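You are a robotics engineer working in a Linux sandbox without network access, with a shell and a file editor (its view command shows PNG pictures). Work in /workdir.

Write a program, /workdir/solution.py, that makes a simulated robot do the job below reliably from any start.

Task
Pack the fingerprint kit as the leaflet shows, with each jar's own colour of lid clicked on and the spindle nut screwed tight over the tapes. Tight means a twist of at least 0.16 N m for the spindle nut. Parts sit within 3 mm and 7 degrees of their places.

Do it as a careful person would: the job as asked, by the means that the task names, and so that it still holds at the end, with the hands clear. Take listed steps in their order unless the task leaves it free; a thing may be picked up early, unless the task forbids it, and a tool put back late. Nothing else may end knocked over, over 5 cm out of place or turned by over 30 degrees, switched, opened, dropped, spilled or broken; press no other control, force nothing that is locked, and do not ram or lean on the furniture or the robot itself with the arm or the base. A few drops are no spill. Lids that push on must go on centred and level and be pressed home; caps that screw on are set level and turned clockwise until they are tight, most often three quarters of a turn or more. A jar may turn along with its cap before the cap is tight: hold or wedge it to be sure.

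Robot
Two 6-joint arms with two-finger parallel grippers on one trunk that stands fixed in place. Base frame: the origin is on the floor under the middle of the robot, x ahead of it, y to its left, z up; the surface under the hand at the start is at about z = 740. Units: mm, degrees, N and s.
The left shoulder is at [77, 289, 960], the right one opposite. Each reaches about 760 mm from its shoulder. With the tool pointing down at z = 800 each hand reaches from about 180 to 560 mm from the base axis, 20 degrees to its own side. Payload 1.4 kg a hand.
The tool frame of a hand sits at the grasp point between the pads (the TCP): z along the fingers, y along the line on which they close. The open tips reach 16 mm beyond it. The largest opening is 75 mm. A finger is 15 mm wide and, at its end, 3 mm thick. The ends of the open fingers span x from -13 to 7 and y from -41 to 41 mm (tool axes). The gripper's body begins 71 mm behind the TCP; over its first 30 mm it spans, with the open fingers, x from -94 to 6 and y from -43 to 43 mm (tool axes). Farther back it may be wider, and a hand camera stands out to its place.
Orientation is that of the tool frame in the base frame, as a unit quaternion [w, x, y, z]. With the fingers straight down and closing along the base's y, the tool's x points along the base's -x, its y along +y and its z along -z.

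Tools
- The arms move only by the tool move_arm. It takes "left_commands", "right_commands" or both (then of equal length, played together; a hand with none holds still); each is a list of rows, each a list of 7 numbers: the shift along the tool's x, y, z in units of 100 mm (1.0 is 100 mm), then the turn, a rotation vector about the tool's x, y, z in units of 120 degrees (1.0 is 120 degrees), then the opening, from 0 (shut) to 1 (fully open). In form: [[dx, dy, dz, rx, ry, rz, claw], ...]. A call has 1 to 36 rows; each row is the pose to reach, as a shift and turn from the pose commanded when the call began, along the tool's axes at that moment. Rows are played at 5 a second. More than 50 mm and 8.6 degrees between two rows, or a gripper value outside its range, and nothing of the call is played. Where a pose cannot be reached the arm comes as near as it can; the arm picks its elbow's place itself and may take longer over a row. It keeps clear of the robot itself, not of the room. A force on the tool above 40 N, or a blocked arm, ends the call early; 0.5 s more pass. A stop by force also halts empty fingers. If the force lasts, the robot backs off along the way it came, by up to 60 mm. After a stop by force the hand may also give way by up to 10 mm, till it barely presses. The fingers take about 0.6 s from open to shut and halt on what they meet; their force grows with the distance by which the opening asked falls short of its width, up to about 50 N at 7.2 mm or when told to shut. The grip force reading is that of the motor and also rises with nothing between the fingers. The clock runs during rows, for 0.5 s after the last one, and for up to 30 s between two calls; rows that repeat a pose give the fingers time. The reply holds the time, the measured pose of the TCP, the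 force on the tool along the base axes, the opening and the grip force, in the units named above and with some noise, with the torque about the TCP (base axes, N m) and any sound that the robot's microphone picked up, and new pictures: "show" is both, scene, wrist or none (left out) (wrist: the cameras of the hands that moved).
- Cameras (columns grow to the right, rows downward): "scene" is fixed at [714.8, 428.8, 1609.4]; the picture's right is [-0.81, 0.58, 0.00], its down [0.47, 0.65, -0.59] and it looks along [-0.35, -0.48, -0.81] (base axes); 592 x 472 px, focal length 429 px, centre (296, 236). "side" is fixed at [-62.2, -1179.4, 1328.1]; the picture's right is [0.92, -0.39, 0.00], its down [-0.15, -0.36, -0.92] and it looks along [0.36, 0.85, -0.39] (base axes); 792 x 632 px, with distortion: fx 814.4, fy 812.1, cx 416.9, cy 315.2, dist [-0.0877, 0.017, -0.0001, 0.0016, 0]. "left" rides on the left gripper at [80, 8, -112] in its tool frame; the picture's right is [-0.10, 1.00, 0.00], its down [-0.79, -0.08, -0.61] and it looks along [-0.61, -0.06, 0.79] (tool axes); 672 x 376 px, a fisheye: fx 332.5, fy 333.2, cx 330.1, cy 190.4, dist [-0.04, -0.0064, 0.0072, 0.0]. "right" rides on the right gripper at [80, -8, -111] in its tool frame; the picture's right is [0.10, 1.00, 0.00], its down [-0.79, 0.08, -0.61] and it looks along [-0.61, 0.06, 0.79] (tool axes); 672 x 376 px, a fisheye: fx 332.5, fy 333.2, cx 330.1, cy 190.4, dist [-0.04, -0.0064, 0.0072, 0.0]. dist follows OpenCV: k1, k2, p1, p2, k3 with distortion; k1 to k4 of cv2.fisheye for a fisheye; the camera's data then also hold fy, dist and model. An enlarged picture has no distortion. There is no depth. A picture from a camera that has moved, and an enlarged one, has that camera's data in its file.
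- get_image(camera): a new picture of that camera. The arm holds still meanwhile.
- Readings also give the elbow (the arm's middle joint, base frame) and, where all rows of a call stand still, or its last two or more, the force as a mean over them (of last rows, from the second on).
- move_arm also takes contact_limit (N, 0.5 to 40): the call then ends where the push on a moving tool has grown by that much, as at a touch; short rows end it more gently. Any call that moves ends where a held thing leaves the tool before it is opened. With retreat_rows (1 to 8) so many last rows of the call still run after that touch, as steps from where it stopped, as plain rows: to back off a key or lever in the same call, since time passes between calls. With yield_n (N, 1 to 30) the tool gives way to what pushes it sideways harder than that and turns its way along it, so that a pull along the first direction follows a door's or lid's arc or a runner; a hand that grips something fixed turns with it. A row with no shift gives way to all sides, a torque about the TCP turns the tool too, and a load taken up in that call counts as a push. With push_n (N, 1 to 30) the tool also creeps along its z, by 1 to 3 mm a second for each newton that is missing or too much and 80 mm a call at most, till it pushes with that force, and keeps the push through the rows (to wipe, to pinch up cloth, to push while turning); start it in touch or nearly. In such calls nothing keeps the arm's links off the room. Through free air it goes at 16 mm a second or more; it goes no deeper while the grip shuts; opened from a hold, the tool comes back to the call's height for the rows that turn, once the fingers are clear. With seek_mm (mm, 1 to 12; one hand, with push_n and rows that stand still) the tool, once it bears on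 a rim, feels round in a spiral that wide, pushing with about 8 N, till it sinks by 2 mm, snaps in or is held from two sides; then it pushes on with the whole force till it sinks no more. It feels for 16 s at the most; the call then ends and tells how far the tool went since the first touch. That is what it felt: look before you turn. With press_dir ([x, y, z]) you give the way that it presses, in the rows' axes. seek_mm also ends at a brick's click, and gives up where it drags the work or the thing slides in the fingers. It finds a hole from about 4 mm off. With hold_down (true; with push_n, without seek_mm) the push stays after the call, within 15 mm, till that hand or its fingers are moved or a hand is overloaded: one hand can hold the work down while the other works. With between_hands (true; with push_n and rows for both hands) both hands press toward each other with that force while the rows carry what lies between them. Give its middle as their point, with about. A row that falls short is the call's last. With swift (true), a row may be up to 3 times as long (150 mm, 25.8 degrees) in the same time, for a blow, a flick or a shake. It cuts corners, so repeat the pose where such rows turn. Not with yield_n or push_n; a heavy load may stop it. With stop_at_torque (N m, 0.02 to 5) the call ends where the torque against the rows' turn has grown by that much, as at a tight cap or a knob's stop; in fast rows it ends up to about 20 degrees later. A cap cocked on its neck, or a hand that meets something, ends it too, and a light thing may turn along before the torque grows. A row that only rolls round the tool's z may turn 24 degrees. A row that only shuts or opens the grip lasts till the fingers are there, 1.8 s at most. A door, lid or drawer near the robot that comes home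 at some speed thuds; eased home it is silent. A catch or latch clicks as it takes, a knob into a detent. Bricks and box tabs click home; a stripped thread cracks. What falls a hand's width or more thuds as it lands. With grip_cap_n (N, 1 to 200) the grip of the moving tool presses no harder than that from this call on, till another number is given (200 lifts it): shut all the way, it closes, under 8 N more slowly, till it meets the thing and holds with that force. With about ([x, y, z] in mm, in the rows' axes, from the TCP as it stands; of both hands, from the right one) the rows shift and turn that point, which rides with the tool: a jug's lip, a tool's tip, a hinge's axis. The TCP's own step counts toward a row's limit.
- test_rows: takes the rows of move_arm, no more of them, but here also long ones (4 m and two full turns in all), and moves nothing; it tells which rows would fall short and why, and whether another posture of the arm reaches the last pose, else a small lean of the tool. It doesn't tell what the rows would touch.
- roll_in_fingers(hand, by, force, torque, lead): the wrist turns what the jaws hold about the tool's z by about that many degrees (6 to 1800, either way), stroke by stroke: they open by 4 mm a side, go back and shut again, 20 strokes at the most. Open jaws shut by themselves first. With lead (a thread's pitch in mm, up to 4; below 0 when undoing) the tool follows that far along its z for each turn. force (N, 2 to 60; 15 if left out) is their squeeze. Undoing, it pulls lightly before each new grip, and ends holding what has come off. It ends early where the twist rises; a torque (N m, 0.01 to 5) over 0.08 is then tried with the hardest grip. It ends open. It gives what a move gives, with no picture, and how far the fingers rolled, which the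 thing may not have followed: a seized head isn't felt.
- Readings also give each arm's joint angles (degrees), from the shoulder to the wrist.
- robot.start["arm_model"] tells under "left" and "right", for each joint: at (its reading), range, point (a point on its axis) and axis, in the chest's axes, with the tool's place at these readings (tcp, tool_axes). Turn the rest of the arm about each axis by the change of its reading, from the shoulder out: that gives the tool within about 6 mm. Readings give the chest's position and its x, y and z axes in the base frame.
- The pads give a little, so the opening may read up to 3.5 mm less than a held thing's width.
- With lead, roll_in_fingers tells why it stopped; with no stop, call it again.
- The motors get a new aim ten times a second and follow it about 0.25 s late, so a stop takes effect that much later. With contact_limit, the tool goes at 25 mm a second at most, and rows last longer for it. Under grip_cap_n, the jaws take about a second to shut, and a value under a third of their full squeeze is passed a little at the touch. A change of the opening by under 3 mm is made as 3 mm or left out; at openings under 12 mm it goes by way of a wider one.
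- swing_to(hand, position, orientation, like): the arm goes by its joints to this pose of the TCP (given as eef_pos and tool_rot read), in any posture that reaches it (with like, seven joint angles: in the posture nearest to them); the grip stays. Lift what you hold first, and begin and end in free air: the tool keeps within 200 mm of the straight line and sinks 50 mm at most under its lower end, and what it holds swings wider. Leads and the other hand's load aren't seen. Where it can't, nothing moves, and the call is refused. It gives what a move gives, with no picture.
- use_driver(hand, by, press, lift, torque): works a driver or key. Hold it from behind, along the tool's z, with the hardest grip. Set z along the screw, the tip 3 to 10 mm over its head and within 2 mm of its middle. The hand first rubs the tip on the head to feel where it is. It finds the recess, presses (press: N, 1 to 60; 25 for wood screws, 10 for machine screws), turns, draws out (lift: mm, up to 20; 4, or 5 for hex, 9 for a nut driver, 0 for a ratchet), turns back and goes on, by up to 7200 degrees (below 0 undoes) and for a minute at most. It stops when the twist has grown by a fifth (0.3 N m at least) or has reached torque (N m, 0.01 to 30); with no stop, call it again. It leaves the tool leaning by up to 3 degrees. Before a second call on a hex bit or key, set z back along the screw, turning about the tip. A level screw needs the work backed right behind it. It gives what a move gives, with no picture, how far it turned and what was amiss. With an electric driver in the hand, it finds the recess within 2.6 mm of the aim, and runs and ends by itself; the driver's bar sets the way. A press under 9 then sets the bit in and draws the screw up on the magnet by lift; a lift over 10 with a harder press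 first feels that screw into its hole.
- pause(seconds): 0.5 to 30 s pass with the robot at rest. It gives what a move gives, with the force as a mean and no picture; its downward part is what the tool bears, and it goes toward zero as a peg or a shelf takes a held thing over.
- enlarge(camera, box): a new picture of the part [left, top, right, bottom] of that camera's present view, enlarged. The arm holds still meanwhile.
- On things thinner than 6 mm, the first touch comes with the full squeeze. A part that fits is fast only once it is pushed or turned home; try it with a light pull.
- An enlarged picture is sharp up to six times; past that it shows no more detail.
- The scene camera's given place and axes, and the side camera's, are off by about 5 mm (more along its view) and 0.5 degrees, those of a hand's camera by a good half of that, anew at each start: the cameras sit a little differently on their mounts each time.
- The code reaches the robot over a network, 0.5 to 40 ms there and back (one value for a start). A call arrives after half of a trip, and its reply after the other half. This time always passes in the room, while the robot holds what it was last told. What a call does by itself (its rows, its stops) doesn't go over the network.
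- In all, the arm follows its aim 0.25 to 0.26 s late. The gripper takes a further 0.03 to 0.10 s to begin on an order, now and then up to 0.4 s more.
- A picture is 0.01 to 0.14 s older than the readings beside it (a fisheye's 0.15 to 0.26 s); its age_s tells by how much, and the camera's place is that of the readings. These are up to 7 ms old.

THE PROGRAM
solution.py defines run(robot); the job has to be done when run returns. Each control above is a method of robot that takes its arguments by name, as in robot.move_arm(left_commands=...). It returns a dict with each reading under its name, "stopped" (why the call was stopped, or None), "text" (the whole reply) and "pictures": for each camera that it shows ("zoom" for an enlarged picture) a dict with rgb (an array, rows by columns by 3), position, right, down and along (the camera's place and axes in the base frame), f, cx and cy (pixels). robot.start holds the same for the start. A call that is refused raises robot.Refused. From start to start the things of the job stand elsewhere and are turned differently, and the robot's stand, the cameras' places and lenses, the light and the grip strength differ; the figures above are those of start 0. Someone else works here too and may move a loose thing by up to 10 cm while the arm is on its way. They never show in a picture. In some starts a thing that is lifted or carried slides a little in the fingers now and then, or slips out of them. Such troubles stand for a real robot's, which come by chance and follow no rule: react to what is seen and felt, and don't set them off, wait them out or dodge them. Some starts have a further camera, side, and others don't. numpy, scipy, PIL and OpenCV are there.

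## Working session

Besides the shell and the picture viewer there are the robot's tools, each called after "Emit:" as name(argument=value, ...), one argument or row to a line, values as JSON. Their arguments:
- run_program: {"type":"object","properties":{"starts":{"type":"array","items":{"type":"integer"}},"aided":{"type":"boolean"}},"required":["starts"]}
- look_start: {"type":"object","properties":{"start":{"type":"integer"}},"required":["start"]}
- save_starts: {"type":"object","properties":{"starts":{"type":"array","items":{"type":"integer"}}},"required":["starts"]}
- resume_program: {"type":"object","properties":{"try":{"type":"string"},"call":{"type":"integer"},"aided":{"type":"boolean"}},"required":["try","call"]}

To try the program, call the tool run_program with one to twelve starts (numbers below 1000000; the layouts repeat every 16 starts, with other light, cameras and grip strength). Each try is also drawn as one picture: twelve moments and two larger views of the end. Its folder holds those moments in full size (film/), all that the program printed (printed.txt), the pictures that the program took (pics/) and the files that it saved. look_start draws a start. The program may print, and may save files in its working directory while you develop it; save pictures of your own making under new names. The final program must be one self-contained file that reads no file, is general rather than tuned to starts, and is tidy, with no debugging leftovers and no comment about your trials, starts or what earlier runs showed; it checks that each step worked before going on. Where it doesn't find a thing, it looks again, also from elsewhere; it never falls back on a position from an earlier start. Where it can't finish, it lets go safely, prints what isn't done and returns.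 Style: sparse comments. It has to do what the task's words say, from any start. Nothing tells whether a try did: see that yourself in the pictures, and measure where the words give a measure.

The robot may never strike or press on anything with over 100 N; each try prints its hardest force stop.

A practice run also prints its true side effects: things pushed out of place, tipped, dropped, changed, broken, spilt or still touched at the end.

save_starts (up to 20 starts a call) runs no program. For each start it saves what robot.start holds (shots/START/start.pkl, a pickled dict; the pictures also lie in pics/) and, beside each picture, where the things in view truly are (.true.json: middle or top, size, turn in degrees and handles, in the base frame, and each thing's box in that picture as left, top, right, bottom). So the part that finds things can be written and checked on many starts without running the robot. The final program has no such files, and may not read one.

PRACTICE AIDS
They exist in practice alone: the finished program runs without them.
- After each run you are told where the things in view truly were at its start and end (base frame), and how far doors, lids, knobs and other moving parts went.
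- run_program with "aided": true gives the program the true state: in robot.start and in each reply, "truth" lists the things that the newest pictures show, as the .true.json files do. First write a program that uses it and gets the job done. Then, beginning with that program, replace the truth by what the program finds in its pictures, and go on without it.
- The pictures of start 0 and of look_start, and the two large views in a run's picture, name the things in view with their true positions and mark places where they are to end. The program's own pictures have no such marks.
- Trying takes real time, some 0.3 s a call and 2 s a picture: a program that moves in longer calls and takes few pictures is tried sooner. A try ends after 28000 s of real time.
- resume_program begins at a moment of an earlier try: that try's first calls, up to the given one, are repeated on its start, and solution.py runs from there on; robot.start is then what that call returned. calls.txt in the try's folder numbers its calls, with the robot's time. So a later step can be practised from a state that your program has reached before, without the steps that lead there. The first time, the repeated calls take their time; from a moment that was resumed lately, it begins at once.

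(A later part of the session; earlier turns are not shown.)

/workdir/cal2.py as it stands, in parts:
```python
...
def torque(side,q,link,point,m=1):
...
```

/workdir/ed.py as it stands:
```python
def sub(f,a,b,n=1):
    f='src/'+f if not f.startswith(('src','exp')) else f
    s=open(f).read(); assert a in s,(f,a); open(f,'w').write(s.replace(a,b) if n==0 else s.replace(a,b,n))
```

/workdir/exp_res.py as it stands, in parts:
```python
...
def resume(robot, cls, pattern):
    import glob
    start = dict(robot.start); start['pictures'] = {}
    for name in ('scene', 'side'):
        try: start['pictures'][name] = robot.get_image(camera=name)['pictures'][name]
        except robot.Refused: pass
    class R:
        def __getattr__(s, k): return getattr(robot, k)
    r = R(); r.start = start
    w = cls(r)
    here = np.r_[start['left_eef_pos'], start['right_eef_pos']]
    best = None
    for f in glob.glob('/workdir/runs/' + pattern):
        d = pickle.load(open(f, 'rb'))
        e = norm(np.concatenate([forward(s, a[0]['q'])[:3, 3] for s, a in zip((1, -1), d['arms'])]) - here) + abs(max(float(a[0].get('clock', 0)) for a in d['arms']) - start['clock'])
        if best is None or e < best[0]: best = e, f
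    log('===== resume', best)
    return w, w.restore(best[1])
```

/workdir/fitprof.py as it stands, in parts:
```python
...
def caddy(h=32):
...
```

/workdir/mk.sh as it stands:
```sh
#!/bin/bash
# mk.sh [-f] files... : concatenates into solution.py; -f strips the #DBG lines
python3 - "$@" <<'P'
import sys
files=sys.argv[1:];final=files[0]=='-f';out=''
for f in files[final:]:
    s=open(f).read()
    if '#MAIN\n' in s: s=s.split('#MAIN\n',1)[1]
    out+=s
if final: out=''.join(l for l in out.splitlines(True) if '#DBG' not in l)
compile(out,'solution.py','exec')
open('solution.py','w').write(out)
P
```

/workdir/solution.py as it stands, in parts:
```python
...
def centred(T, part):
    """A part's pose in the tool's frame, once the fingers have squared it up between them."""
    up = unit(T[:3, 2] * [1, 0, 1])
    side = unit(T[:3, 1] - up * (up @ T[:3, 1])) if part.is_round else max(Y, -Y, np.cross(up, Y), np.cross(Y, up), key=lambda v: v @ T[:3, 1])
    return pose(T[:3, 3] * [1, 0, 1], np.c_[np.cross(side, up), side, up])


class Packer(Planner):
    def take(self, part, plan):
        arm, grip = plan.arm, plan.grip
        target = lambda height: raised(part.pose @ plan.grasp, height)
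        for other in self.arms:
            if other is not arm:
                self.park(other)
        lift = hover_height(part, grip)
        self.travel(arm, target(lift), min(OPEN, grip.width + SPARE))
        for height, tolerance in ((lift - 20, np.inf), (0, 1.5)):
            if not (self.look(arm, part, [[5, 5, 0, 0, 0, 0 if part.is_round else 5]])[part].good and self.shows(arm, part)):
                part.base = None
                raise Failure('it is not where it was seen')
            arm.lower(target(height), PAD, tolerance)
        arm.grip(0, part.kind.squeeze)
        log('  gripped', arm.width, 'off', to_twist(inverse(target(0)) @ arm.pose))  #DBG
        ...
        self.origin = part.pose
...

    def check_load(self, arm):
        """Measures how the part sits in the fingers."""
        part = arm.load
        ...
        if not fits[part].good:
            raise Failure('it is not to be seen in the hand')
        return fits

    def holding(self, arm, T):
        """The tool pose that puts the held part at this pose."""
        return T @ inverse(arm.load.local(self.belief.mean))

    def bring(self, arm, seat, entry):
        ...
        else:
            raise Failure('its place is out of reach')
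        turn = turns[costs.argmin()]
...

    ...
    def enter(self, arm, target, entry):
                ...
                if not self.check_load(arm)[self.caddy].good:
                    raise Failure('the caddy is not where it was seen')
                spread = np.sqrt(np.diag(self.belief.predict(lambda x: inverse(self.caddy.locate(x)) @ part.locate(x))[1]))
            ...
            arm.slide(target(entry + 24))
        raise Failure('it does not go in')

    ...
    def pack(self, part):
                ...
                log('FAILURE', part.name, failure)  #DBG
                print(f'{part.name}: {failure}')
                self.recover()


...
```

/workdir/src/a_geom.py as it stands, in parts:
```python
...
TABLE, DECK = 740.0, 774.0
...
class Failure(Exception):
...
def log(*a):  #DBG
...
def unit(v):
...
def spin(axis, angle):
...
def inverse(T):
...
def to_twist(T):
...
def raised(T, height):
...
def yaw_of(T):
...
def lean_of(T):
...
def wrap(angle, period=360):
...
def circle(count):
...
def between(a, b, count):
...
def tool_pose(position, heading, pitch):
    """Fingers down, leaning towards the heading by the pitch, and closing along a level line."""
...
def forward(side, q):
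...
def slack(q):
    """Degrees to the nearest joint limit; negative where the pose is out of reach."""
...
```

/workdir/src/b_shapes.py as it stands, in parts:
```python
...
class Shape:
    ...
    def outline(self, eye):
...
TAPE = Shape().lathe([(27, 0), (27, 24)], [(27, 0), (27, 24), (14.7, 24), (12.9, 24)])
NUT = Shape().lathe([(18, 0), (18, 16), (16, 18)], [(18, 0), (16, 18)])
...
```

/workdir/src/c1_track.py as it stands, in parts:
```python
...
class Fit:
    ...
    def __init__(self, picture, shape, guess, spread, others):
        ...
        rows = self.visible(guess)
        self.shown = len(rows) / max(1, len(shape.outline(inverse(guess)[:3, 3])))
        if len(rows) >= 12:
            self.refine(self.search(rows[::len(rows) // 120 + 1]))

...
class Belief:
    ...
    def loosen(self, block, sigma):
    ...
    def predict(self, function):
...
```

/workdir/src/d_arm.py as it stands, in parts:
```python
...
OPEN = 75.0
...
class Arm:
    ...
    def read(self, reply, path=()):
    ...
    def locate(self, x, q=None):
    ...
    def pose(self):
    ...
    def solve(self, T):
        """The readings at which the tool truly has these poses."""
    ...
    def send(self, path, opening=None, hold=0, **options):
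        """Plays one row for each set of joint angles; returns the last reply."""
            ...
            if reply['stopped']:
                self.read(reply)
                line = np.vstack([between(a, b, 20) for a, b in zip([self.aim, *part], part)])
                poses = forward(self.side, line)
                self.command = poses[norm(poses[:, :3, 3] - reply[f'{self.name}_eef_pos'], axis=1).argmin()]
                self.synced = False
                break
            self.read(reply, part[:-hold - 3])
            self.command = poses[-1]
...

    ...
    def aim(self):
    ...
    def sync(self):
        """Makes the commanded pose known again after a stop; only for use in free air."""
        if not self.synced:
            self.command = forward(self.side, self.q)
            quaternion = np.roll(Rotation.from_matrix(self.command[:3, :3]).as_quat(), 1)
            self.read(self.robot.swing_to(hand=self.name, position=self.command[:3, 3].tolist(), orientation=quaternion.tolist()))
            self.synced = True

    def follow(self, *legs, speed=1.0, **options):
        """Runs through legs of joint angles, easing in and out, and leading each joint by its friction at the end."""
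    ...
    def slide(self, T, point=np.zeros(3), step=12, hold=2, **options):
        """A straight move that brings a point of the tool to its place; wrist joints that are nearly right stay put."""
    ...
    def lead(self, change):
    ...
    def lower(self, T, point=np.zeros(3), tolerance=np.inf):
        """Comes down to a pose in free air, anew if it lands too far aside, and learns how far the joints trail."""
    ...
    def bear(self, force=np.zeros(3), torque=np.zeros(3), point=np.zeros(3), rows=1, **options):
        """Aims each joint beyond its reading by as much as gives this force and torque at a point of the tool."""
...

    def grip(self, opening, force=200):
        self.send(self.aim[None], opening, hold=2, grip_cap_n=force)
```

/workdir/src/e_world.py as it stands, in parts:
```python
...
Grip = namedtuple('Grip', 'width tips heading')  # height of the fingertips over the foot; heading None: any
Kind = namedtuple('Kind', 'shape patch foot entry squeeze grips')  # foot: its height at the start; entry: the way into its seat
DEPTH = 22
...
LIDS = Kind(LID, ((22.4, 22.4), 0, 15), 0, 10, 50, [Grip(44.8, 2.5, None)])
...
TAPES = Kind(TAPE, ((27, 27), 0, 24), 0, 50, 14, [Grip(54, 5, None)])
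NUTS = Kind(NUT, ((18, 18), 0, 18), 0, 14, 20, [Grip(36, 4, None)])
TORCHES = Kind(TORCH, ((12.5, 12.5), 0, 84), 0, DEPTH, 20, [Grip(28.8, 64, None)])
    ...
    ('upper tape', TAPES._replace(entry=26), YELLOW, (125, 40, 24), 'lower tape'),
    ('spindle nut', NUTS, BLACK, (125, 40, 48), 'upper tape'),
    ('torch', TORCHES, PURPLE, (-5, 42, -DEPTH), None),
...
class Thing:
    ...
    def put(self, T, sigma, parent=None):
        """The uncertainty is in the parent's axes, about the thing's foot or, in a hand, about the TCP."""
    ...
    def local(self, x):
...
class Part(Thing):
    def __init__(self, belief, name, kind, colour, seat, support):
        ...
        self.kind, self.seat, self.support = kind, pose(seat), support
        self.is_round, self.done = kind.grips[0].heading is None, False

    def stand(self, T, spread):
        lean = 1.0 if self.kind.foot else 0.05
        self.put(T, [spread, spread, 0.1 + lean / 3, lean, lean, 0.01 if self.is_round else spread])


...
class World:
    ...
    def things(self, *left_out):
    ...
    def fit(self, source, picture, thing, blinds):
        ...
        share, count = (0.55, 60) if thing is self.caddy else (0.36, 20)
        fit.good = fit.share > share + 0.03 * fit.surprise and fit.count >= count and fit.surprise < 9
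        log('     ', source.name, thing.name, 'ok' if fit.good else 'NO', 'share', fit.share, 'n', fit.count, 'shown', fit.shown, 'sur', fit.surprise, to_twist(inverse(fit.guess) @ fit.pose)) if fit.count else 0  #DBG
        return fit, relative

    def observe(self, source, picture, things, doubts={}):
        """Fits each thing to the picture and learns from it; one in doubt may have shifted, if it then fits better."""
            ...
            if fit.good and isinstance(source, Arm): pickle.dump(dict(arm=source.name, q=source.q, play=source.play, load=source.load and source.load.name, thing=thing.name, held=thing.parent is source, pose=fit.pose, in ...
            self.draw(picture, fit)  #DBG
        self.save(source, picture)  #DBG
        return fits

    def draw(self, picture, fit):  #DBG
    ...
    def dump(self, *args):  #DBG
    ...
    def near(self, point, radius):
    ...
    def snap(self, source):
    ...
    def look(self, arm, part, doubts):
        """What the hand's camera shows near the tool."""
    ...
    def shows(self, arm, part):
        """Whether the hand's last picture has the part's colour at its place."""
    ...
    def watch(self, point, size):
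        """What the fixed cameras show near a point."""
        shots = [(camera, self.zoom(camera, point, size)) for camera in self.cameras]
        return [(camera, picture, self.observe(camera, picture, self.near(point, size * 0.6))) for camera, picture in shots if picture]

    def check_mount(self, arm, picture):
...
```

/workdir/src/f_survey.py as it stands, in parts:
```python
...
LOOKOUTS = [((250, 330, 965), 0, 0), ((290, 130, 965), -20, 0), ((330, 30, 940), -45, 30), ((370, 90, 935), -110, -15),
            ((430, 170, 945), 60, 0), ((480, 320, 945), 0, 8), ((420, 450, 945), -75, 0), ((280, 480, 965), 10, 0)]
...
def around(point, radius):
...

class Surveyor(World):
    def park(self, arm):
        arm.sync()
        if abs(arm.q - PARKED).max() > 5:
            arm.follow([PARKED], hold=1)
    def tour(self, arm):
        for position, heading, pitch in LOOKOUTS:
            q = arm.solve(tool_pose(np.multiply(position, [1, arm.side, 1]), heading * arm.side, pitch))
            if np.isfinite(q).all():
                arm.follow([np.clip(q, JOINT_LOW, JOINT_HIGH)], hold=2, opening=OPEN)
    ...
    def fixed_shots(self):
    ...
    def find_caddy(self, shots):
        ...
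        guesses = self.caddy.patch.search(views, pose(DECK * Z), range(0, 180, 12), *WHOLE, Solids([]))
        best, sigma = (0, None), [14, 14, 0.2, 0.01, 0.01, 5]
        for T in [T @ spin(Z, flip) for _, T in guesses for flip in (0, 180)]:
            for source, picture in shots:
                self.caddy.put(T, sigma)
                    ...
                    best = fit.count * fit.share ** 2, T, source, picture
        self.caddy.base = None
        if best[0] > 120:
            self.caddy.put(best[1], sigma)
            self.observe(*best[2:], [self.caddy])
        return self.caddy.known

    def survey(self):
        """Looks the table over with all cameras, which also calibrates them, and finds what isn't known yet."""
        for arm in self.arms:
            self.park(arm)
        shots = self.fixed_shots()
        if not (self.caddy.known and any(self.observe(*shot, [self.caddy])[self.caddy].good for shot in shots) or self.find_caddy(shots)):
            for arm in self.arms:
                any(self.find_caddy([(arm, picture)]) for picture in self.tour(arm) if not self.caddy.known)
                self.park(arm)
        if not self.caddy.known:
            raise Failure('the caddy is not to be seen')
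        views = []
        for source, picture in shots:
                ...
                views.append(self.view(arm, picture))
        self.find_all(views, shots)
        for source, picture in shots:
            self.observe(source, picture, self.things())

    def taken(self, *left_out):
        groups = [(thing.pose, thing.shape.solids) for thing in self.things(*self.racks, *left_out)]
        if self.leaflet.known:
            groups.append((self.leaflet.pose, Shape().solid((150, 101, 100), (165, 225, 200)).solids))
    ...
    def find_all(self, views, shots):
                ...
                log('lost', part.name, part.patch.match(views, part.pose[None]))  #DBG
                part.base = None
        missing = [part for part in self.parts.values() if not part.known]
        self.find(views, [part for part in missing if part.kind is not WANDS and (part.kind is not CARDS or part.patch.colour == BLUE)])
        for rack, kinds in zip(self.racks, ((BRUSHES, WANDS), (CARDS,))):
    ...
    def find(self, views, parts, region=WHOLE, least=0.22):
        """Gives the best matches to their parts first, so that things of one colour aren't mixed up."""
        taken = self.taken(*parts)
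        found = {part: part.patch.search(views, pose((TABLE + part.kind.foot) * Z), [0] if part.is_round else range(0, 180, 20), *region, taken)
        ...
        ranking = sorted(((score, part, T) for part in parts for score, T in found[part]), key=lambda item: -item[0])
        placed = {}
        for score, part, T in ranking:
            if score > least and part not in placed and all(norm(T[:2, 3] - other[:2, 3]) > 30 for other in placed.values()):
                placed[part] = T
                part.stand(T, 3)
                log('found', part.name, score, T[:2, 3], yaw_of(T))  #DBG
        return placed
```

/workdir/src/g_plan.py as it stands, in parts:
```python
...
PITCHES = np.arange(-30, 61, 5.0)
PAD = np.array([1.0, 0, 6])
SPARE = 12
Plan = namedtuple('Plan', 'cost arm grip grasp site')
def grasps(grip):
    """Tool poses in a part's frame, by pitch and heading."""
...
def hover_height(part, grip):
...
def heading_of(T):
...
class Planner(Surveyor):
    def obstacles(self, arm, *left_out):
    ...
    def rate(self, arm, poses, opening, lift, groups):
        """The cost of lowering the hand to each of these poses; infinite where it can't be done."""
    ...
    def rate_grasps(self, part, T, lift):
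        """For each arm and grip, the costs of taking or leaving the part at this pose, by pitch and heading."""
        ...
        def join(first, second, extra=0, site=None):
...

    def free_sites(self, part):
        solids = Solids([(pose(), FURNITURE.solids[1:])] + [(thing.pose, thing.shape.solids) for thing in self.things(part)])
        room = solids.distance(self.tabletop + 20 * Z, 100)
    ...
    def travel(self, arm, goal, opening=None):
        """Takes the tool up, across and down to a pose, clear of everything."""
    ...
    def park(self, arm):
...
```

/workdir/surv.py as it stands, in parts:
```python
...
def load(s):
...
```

```bash
cd /workdir && cp -r src old/src_031 && python3 - <<'E'
from ed import sub
sub('d_arm.py', """                self.read(reply)
                line = np.vstack([between(a, b, 20) for a, b in zip([self.aim, *part], part)])
                poses = forward(self.side, line)
                self.command = poses[norm(poses[:, :3, 3] - reply[f'{self.name}_eef_pos'], axis=1).argmin()]
                self.synced = False
                break
""", """                self.read(reply)
                self.command, self.synced = forward(self.side, self.q), False
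                break
""")
sub('d_arm.py', '''        """Makes the commanded pose known again after a stop; only for use in free air."""
        if not self.synced:
            self.command = forward(self.side, self.q)
            quaternion = np.roll(Rotation.from_matrix(self.command[:3, :3]).as_quat(), 1)
            self.read(self.robot.swing_to(hand=self.name, position=self.command[:3, 3].tolist(), orientation=quaternion.tolist()))
            self.synced = True
''', '''        """Makes the commanded pose known again after a stop, by commanding the present one."""
        if not self.synced:
            self.command = forward(self.side, self.q)
            quaternion = np.roll(Rotation.from_matrix(self.command[:3, :3]).as_quat(), 1)
            self.read(self.robot.swing_to(hand=self.name, position=self.command[:3, 3].tolist(), orientation=quaternion.tolist(),
                                          like=np.insert(self.q, 2, 0).tolist()))
            self.synced = True
''')
sub('d_arm.py', '''    def grip(self, opening, force=200):
''', '''    def rise(self, height):
        """Goes straight up, as far as the arm reaches."""
        poses = raised(self.pose, np.arange(height, 0, -5))
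        reachable = slack(self.solve(poses)) > min(0, slack(self.q)) - 1
        if reachable.any():
            self.slide(poses[reachable.argmax()])

    def seek(self):
        """Feels round for a hole under the held thing."""
        self.send(self.aim[None], hold=2, push_n=8, seek_mm=4, press_dir=(-self.command[2, :3]).tolist())
        self.synced = False
        self.sync()

    def twist(self, poses, torque):
        """Turns through the poses; returns whether the torque ended that early."""
        path = self.solve(poses)
        stopped = self.send(path + self.lead(path[-1] - path[-2]), hold=1, stop_at_torque=torque)['stopped']
        return 'torque' in (stopped or '')

    def grip(self, opening, force=200):
''')
sub('g_plan.py', "PAD = np.array([1.0, 0, 6])", "PAD = np.array([-0.5, 0, 11])")
sub('e_world.py', "NUTS = Kind(NUT, ((18, 18), 0, 18), 0, 14, 20, [Grip(36, 4, None)])", "NUTS = Kind(NUT, ((18, 18), 0, 18), 0, 12, 20, [Grip(36, 4, None)])")
sub('e_world.py', "(125, 40, 48), 'upper tape')", "(125, 40, 50), 'upper tape')")
sub('e_world.py', """        fit.good = fit.share > share + 0.03 * fit.surprise and fit.count >= count and fit.surprise < 9
""", """        agrees = fit.share > share + 0.03 * fit.surprise and fit.surprise < 9
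        fit.good, fit.amiss = agrees and fit.count >= count, not agrees and fit.size >= count
""")
sub('c1_track.py', """        self.shown = len(rows) / max(1, len(shape.outline(inverse(guess)[:3, 3])))
""", """        self.size = len(rows)
""")
sub('e_world.py', "'shown', fit.shown,", "'of', fit.size,")
sub('e_world.py', """        self.is_round, self.done = kind.grips[0].heading is None, False
""", """        self.is_round, self.done = kind.grips[0].heading is None, False
        self.origin = self.last = None

    def lose(self):
        self.last, self.base = self.pose[:3, 3], None
""")
sub('e_world.py', """        return [(camera, picture, self.observe(camera, picture, self.near(point, size * 0.6))) for camera, picture in shots if picture]
""", """        return [self.observe(camera, picture, self.near(point, size * 0.6)) for camera, picture in shots if picture]
""")
sub('f_survey.py', """        best, sigma = (0, None), [14, 14, 0.2, 0.01, 0.01, 5]
""", """        best, sigma = (0, None), [14, 14, 0.2, 0.01, 0.01, 5]
        before = self.caddy.pose if self.caddy.known else None
""")
sub('f_survey.py', """        self.caddy.base = None
        if best[0] > 120:
            self.caddy.put(best[1], sigma)
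            self.observe(*best[2:], [self.caddy])
        return self.caddy.known
""", """        self.caddy.base = None
        if best[0] > 120:
            self.caddy.put(best[1], sigma)
            self.observe(*best[2:], [self.caddy])
        elif before is not None:
            self.caddy.put(before, [3, 3, 0.2, 0.01, 0.01, 1])
        log('caddy', best[0], self.caddy.known and self.caddy.pose[:3, 3], before is not None and before[:3, 3])  #DBG
        return best[0] > 120

    def check_caddy(self, shots):
        doubts = {self.caddy: [(self.caddy.block, [6, 6, 0, 0, 0, 3])]}
        fits = (self.observe(*shot, [self.caddy], doubts)[self.caddy] for shot in shots)
        return self.caddy.known and any(fit.good and fit.share > 0.75 for fit in fits) or self.find_caddy(shots)
""")
sub('f_survey.py', """        if not (self.caddy.known and any(self.observe(*shot, [self.caddy])[self.caddy].good for shot in shots) or self.find_caddy(shots)):
            for arm in self.arms:
                any(self.find_caddy([(arm, picture)]) for picture in self.tour(arm) if not self.caddy.known)
                self.park(arm)
        if not self.caddy.known:
            raise Failure('the caddy is not to be seen')
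""", """        found = self.check_caddy(shots)
        for arm in self.arms:
            found = found or any(self.check_caddy([(arm, picture)]) for picture in self.tour(arm))
            self.park(arm)
        if not found:
            raise Failure('the caddy is not to be seen')
""")
sub('f_survey.py', """                part.base = None
        missing = [part for part in self.parts.values() if not part.known]
""", """                part.lose()
        for part in self.parts.values():
            if not part.known and part.last is not None:
                self.find(views, [part], around(part.last, 140), 0.3)
        missing = [part for part in self.parts.values() if not part.known]
""")
sub('f_survey.py', """            if score > least and part not in placed and all(norm(T[:2, 3] - other[:2, 3]) > 30 for other in placed.values()):
                placed[part] = T
                part.stand(T, 3)
                log('found', part.name, score, T[:2, 3], yaw_of(T))  #DBG
        return placed
""", """            apart = all(norm(T[:2, 3] - other.pose[:2, 3]) > 30 for other in self.parts.values() if other.known)
            if score > least and apart and not part.known:
                part.stand(T, 3)
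                log('found', part.name, score, T[:2, 3], yaw_of(T))  #DBG
""")
sub('f_survey.py', """        placed = {}
""", "")
sub('f_survey.py', "taken = self.taken(*parts)", "taken = self.taken()")
sub('f_survey.py', """    def taken(self, *left_out):
        groups = [(thing.pose, thing.shape.solids) for thing in self.things(*self.racks, *left_out)]
""", """    def taken(self):
        groups = [(thing.pose, thing.shape.solids) for thing in self.things(*self.racks)]
""")
E
cat > src/h_job.py <<'E'
from g_plan import *
#MAIN


# ---------------------------------------------------------------- the job

SLIP = np.array([1.5, 0.6, 1.5, 0.4, 2.5, 0.4])
SEATED = [0.7, 0.7, 1.5, 1.0, 1.0, 1.0]
PECKS = np.vstack([np.zeros((2, 3)), 1.6 * circle(5), 3.2 * circle(6)])
TIGHT = 0.24


def centred(T, part):
    """A part's pose in the tool's frame, once the fingers have squared it up between them."""
    up = unit(T[:3, 2] * [1, 0, 1])
    side = unit(T[:3, 1] - up * (up @ T[:3, 1])) if part.is_round else max(Y, -Y, np.cross(up, Y), np.cross(Y, up), key=lambda v: v @ T[:3, 1])
    return pose(T[:3, 3] * [1, 0, 1], np.c_[np.cross(side, up), side, up])


class Packer(Planner):
    def reach_for(self, part, plan):
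        """Brings the open fingers around a part, looking twice on the way down."""
        arm = plan.arm
        target = lambda height: raised(part.pose @ plan.grasp, height)
        for other in self.arms:
            if other is not arm:
                self.park(other)
        lift = hover_height(part, plan.grip)
        self.travel(arm, target(lift), min(OPEN, plan.grip.width + SPARE))
        for height, tolerance in ((lift - 20, np.inf), (0, 1.5)):
            fit = self.look(arm, part, [[5, 5, 0, 0, 0, 0 if part.is_round else 5]])[part]
            if not (part.done or fit.good and (fit.share > 0.7 or self.shows(arm, part))):
                part.lose()
                raise Failure('it is not where it was seen')
            arm.lower(target(height), PAD, tolerance)

    def close(self, plan, force):
        plan.arm.grip(0, force)
        log('  gripped', plan.arm.width)  #DBG
        if abs(plan.arm.width - plan.grip.width) > 5:
            raise Failure('the fingers did not close on it')

    def take(self, part, plan):
        arm = plan.arm
        self.reach_for(part, plan)
        log('  off', to_twist(inverse(part.pose @ plan.grasp) @ arm.pose))  #DBG
        self.close(plan, part.kind.squeeze)
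        part.origin = part.pose
        part.put(arm.pose @ centred(inverse(arm.pose) @ part.pose, part), [1, 0.4, 0.7, 0.7, 0.7, 0.7], arm)
        arm.load = part
        arm.rise(30)
        self.check_load(arm)
        log('  in hand', to_twist(plan.grasp @ part.local(self.belief.mean)), arm.width)  #DBG

    def check_load(self, arm):
        """Measures how the part sits in the fingers."""
        part = arm.load
        if arm.width < 6:
            raise Failure('it has slipped out of the fingers')
        self.belief.loosen(part.block, 0.12 * SLIP)
        fits = self.look(arm, part, [SLIP, 3 * SLIP])
        if not fits[part].good:
            log('  NOT SEEN in hand')  #DBG
            self.belief.loosen(part.block, 0.5 * SLIP)
        return fits

    def holding(self, arm, T):
        """The tool pose that puts the held part at this pose."""
        return T @ inverse(arm.load.local(self.belief.mean))

    def foot(self, arm):
        return arm.load.local(self.belief.mean)[:3, 3]

    def seat(self, part):
        return self.caddy.pose @ part.seat

    def offset(self, part):
        return (inverse(self.seat(part)) @ part.pose)[:3, 3]

    def bring(self, arm, seat, entry):
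        """Carries the held part to over a seat; returns the tool's pose by the part's height over that seat."""
        part = arm.load
        turns = spin(Z, np.arange(0, 360, 6.0 if part.is_round else 180))
        for spare in (1, 4, 8):
            costs = self.rate(arm, self.holding(arm, raised(seat() @ turns, spare)), arm.width + SPARE, entry + 25, self.obstacles(arm, part))
            if np.isfinite(costs.min()):
                break
        else:
            raise Failure('its place is out of reach')
        turn = turns[costs.argmin()]
        target = lambda height: self.holding(arm, raised(seat() @ turn, height))
        log('  bring', spare, costs.min(), heading_of(target(0)), arm.solve(target(0)))  #DBG
        self.travel(arm, target(entry + 26 + 12 * (part.kind.shape is TAPE)))
        return target

    def release(self, plan, parent):
        arm, part = plan.arm, plan.arm.load
        resting = part.pose
        arm.grip(arm.width + SPARE)
        arm.load = None
        part.put(resting, SEATED, parent)
        arm.rise(hover_height(part, plan.grip))
        return self.look(arm, part, [[2, 2, 8, 3, 3, 0]])[part]

    def set_down(self, plan):
        arm, part = plan.arm, plan.arm.load
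        entry = DEPTH if plan.site[2, 3] > TABLE + 3 else 0
        target = self.bring(arm, lambda: plan.site, entry)
        for height in (entry + 10, -1):
            self.check_load(arm)
            arm.slide(target(height), self.foot(arm), step=6)
        self.release(plan, None)
        rest = plan.site @ spin(Z, yaw_of(inverse(plan.site) @ part.pose))
        part.stand(pose([*part.pose[:2, 3], rest[2, 3]], rest[:3, :3]), 1.5)

    def align(self, arm):
        """Looks at the held part over the caddy, with the fixed cameras too where the hand's own leaves doubt."""
        part = arm.load
        fits = [self.check_load(arm)[self.caddy]]
        spread = np.diag(self.belief.predict(lambda x: inverse(self.caddy.locate(x)) @ part.locate(x))[1])
        log('  align', self.offset(part), lean_of(part.pose), '+-', np.sqrt(spread), 'force', arm.force)  #DBG
        if spread[:2].sum() > 0.25 or not fits[0].good:
            fits += [seen[self.caddy] for seen in self.watch(part.pose[:3, 3] + 25 * Z, 220)]
            log('  watched', self.offset(part))  #DBG
        if any(fit.amiss for fit in fits) and not any(fit.good for fit in fits):
            raise Failure('the caddy is not where it was seen')

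    def enter(self, arm, target):
        """Lowers the held part into the mouth of its seat, trying all around where it lands on the rim."""
        part, entry = arm.load, arm.load.kind.entry
        for aside in pose(PECKS):
            for height, tolerance in ((entry + 13, np.inf), (entry + 3, 1.5)):
                self.align(arm)
                arm.lower(aside @ target(height), self.foot(arm), tolerance)
            arm.slide(aside @ target(entry - 8), self.foot(arm), step=3)
            log('  entered', self.offset(part), entry - 8, 'force', arm.force)  #DBG
            self.align(arm)
            if part.kind is NUTS and self.offset(part)[2] > entry - 4:
                arm.seek()
                self.align(arm)
            if self.offset(part)[2] < entry - 4:
                return
            log('  RIM')  #DBG
            arm.slide(target(entry + 24))
        raise Failure('it does not go in')

    def press(self, arm):
        lid, rest = arm.load, arm.aim
        arm.heard = ''
        for force in (14, 22, 29, 35):
            arm.bear(-force * Z, point=self.foot(arm), rows=3, hold=2)
            log('  press', force, self.offset(lid), lean_of(lid.pose), arm.force, arm.torque)  #DBG
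            if 'snap' in arm.heard:
                break
        arm.send(np.linspace(arm.aim, rest, 4)[1:], hold=2)
        if 'snap' not in arm.heard:
            self.check_load(arm)
            if self.offset(lid)[2] > 1.2:
                raise Failure('it did not click')

    def start_thread(self, arm, target):
        seat = self.seat(arm.load)
        poses = seat @ spin(-Z, np.arange(0, 91, 5.0)) @ inverse(seat) @ target(self.offset(arm.load)[2] - 1)
        usable = np.isfinite(self.rate(arm, poses, arm.width + SPARE, 30, self.obstacles(arm, arm.load))).cumprod().sum()
        log('  first stroke', 5 * usable - 5)  #DBG
        if usable > 1:
            arm.twist(poses[:usable], TIGHT)

    def insert(self, plan):
        arm, part = plan.arm, plan.arm.load
        target = self.bring(arm, lambda: self.seat(part), part.kind.entry)
        self.enter(arm, target)
        if part.kind is LIDS:
            self.press(arm)
        elif part.kind is NUTS:
            self.start_thread(arm, target)
        else:
            arm.slide(target(-2), self.foot(arm), step=5)
            log('  down', self.offset(part), 'force', arm.force)  #DBG
        part.done = part.kind in (LIDS, NUTS)
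        fit = self.release(plan, self.caddy)
        log('  seated', fit.good, fit.amiss, self.offset(part), lean_of(part.pose), 'caddy', self.caddy.pose[:3, 3])  #DBG
        if not part.done and fit.amiss and not self.shows(arm, part):
            part.lose()
            raise Failure('it did not stay in its place')
        if not part.done and (abs(self.offset(part)).max() > 3.5 or lean_of(part.pose) > 6):
            raise Failure('it does not sit right')
        part.done = True

    def tighten(self, nut):
        """Turns the nut clockwise, stroke by stroke, till it is down and twice stops the hand by its torque."""
        plan, sweep = self.plan_strokes(nut)
        arm = plan.arm
        self.reach_for(nut, plan)
        start = inverse(self.seat(nut)) @ nut.pose
        tool = lambda angles: raised(self.seat(nut), self.offset(nut)[2] - 0.5) @ spin(-Z, angles) @ spin(Z, yaw_of(start)) @ plan.grasp
        stops, reached = 0, 0
        for _ in range(int(3000 / sweep) + 4):
            low = self.offset(nut)[2] < 1
            self.close(plan, 50 if low else 20)
            stopped = arm.twist(tool(np.linspace(0, sweep, int(sweep / (2.5 if low else 7)) + 2)[1:]), TIGHT)
            log('  stroke', self.offset(nut), 'head', heading_of(arm.pose), 'T', arm.torque, 'w', arm.width, arm.heard)  #DBG
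            stops = stops + 1 if stopped else 0
            reached = -yaw_of(inverse(self.seat(nut)) @ arm.pose @ inverse(spin(Z, yaw_of(start)) @ plan.grasp))
            arm.grip(plan.grip.width + SPARE)
            if stops >= (2 if low else 4):
                break
            arm.follow(arm.solve(tool(np.linspace((reached + 20) % 360 - 20, 0, 12))), hold=1)
            self.belief.loosen(nut.block, [0, 0, 0.4, 0, 0, 0])
            if self.look(arm, nut, [[2, 2, 3, 3, 3, 0]])[self.caddy].amiss:
                raise Failure('the caddy is not where it was seen')
        arm.rise(hover_height(nut, plan.grip))
        if not (low and stops >= 2):
            raise Failure('it does not screw down tight')

    def withdraw(self, arm):
        arm.sync()
        if arm.load:
            arm.grip(0, arm.load.kind.squeeze)
            if arm.width < 6:
                arm.load.lose()
                arm.load = None
        if arm.pose[2, 3] < 925:
            if not arm.load:
                arm.grip(max(arm.opening, arm.width + SPARE))
            arm.rise(60)

    def recover(self):
        for arm in self.arms:
            self.withdraw(arm)
        loaded = [arm for arm in self.arms if arm.load]
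        if loaded:
            self.check_caddy(self.fixed_shots() + [(loaded[0], self.snap(loaded[0]))])
        else:
            self.survey()

    def attempt(self, step, part, tries):
        """Takes a step until it says that it is done, looking anew after each failure."""
        for _ in range(tries):
            try:
                if step(part):
                    return True
            except (Failure, self.robot.Refused) as failure:
                log('FAILURE', part.name, failure)  #DBG
                self.dump()  #DBG
                print(f'{part.name}: {failure}')
                self.recover()
        return False

    def pack(self, part):
        """Moves a part to its seat or to a site on the way; after two failures with it in hand, it is put back."""
        if part.done:
            return True
        if not part.known:
            raise Failure('it is not to be seen')
        if not isinstance(part.parent, Arm):
            self.way, self.setbacks = self.plan(part), 0
            self.take(part, self.way)
        self.setbacks += 1
        if self.setbacks > 2:
            self.set_down(self.way._replace(site=part.origin))
        elif self.way.site is not None:
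            self.set_down(self.way)
        else:
            self.insert(self.way)
        return part.done
E
python3 - <<'E'
import sys; sys.path.insert(0,'/workdir')
import os; os.chdir('/workdir')
from ed import sub
sub('g_plan.py', """    def free_sites(self, part):
""", '''    def plan_strokes(self, nut):
        """The grasp from which the hand turns the nut farthest with ease, and that angle."""
        options = []
        for (arm, grip), costs in self.rate_grasps(nut, nut.pose, 0).items():
            for count in range(1, 17):
                costs = np.maximum(costs, np.roll(costs, 1, axis=1))
                grasp = grasps(grip).reshape(-1, 4, 4)[costs.argmin()]
                options.append((Plan(costs.min() + 200 / count, arm, grip, grasp, None), 12.0 * count))
        plan, sweep = min(options, key=lambda option: option[0].cost)
        log('strokes', plan.cost, plan.arm.name, 'pitch', np.degrees(np.arcsin(-plan.grasp[2, 0])), 'heading', heading_of(nut.pose @ plan.grasp), sweep)  #DBG
        if not np.isfinite(plan.cost):
            raise Failure('no grip can turn it')
        return plan, sweep

    def free_sites(self, part):
''')
E
```

```text
(no output)
```

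```bash
cd /workdir && python3 - <<'E'
s=open('src/h_job.py').read()
i=s.index("    def tighten(self, nut):")
s=s[:i]+'''    def tighten(self, nut):
        """Turns the nut clockwise, stroke by stroke, till it is down and its torque stops the hand twice."""
        plan, sweep = self.plan_strokes(nut)
        arm, stops = plan.arm, 0
        self.reach_for(nut, plan)
        grasp = spin(Z, yaw_of(inverse(self.seat(nut)) @ nut.pose)) @ plan.grasp
        tool = lambda angles: raised(self.seat(nut), self.offset(nut)[2] - 0.5) @ spin(-Z, angles) @ grasp
        for _ in range(int(3000 / sweep) + 4):
            low = self.offset(nut)[2] < 1
            self.close(plan, 50 if low else 20)
            stopped = arm.twist(tool(np.linspace(0, sweep, int(sweep / (2.5 if low else 7)) + 2)[1:]), TIGHT)
            log('  stroke', self.offset(nut), 'head', heading_of(arm.pose), 'T', arm.torque, 'w', arm.width, arm.heard)  #DBG
            stops = stops + 1 if stopped else 0
            arm.grip(plan.grip.width + SPARE)
            if stops >= (2 if low else 4):
                break
            turned = sweep / 2 + wrap(heading_of(tool(sweep / 2)) - heading_of(arm.pose))
            arm.follow(arm.solve(tool(np.linspace(turned, 0, 12)[1:])), hold=1)
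            self.belief.loosen(nut.block, [0, 0, 0.4, 0, 0, 0])
            if self.look(arm, nut, [[2, 2, 3, 3, 3, 0]])[self.caddy].amiss:
                raise Failure('the caddy is not where it was seen')
        arm.rise(hover_height(nut, plan.grip))
        if not (low and stops >= 2):
            raise Failure('it does not screw down tight')
        return True

    @property
    def carrier(self):
        return next((arm for arm in self.arms if arm.load), None)

    def withdraw(self, arm):
        arm.sync()
        if arm.load:
            arm.grip(0, arm.load.kind.squeeze)
            if arm.width < 6:
                arm.load.lose()
                arm.load = None
        if arm.pose[2, 3] < 925:
            if not arm.load:
                arm.grip(max(arm.opening, arm.width + SPARE))
            arm.rise(60)

    def take_stock(self):
        for arm in self.arms:
            self.withdraw(arm)
        if self.carrier:
            self.check_caddy(self.fixed_shots() + [(self.carrier, self.snap(self.carrier))])
        else:
            self.survey()
        self.unsure = False

    def attempt(self, step, part, tries):
        """Repeats a step till it says that it is done, and takes stock after each failure."""
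        for _ in range(tries):
            try:
                if self.unsure:
                    self.take_stock()
                if step(part):
                    return True
            except (Failure, self.robot.Refused) as failure:
                log('FAILURE', part.name, failure)  #DBG
                self.dump()  #DBG
                print(f'{part.name}: {failure}')
                self.unsure = True
        return False

    def put_back(self, part):
        if self.carrier:
            sites = [part.origin, *self.free_sites(part)]
            self.set_down(self.way._replace(site=sites[np.clip(self.setbacks - 3, 0, len(sites) - 1)]))
        return True

    def pack(self, part):
        """Moves a part to its seat or to a site on the way; after two failures with it in hand, it is put back."""
        if not part.known:
            raise Failure('it is not to be seen')
        if not (part.done or self.carrier):
            self.way, self.setbacks = self.plan(part), 0
            self.take(part, self.way)
        if self.carrier:
            self.setbacks += 1
            if self.setbacks > 2:
                self.put_back(part)
            elif self.way.site is not None:
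                self.set_down(self.way)
            else:
                self.insert(self.way)
        return part.done

    def work(self):
        """Packs all parts in order; returns what is left undone."""
        self.unsure, undone = True, []
        for part in self.parts.values():
            log('=====', part.name, time.process_time()); self.dump() if self.caddy.known else 0  #DBG
            if self.carrier or part.support in undone or not self.attempt(self.pack, part, 8):
                undone.append(part.name)
                self.attempt(self.put_back, part, 3)
            elif part.kind is NUTS and not self.attempt(self.tighten, part, 3):
                undone.append(f'{part.name} (not tight)')
        return undone


def run(robot):
    packer = Packer(robot)
    undone = packer.work()
    for arm in packer.arms:
        try:
            packer.withdraw(arm)
            if not arm.load:
                packer.park(arm)
        except (Failure, robot.Refused) as failure:
            print(f'{arm.name} hand: {failure}')
    print('Not done: ' + ', '.join(undone) if undone else 'The kit is packed.')
'''
open('src/h_job.py','w').write(s)
from ed import sub
sub('e_world.py', """            self.draw(picture, fit)  #DBG
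""", """            self.draw(picture, fit)  #DBG
""")
sub('f_survey.py', """        for position, heading, pitch in LOOKOUTS:
            q = arm.solve(tool_pose(np.multiply(position, [1, arm.side, 1]), heading * arm.side, pitch))
""", """        for position, heading, pitch in LOOKOUTS:
            q = arm.solve(tool_pose(np.multiply(position, [1, arm.side, 1]), heading * arm.side + (0, 20, -20)[self.surveys % 3], pitch))
""")
sub('f_survey.py', """class Surveyor(World):
""", """class Surveyor(World):
    surveys = 0

""")
sub('f_survey.py', """        self.find_all(views, shots)
""", """        self.surveys += 1
        self.find_all(views, shots)
""")
E
./mk.sh src/[a-h]*.py; python3 -c "import solution"; (time python3 off.py 0 2 13 5) 2>&1 | cut -c1-400
```

```text
0  bjar:L-5/8 wjar:L-5/8 rjar:L15/8 blid:L-0/9 wlid:L5/10 rlid:L20/11 wcar:R-0/1 bcar:R-5/2 ibox:R-10/3 ltap:R25/8 utap:R25/7 snut:L25/6 tor:R15/2 lou:R10/2 obru:L-0/0 ibru:L-0/0 wan:L-5/0 12s
2  bjar:L-5/7 wjar:L-10/8 rjar:R-0/7 blid:L40/14 wlid:L15/10 rlid:R35/15 wcar:R15/3 bcar:R20/3 ibox:R15/2 ltap:R35/8 utap:R10/3 snut:R10/5 tor:R25/4 lou:R10/3 obru:L25/3 ibru:L30/5 wan:L40/9 9s
BAD ['black cards']
13  bjar:L-5/8 wjar:L-5/8 rjar:L-5/8 blid:L50/20 wlid:L10/10 rlid:L40/16 wcar:R20/4 bcar:R15/2 ibox:R15/2 ltap:R25/7 utap:R25/5 snut:FAIL tor:R45/9 lou:L35/7 obru:L30/4 ibru:L30/4 wan:L35/7 11s
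5  bjar:R50/16 wjar:L45/14 rjar:L45/14 blid:L50/20 wlid:R35/13 rlid:L35/14 wcar:R50/13 bcar:R-0/16>L30/6 ibox:R-5/15>L25/5 ltap:R40/9 utap:L15/4 snut:R50/17 tor:R25/4 lou:R35/8 obru:L45/9 ibru:L40/7 wan:L35/6 12s

real	0m43.768s
user	0m43.022s
sys	0m0.150s
```

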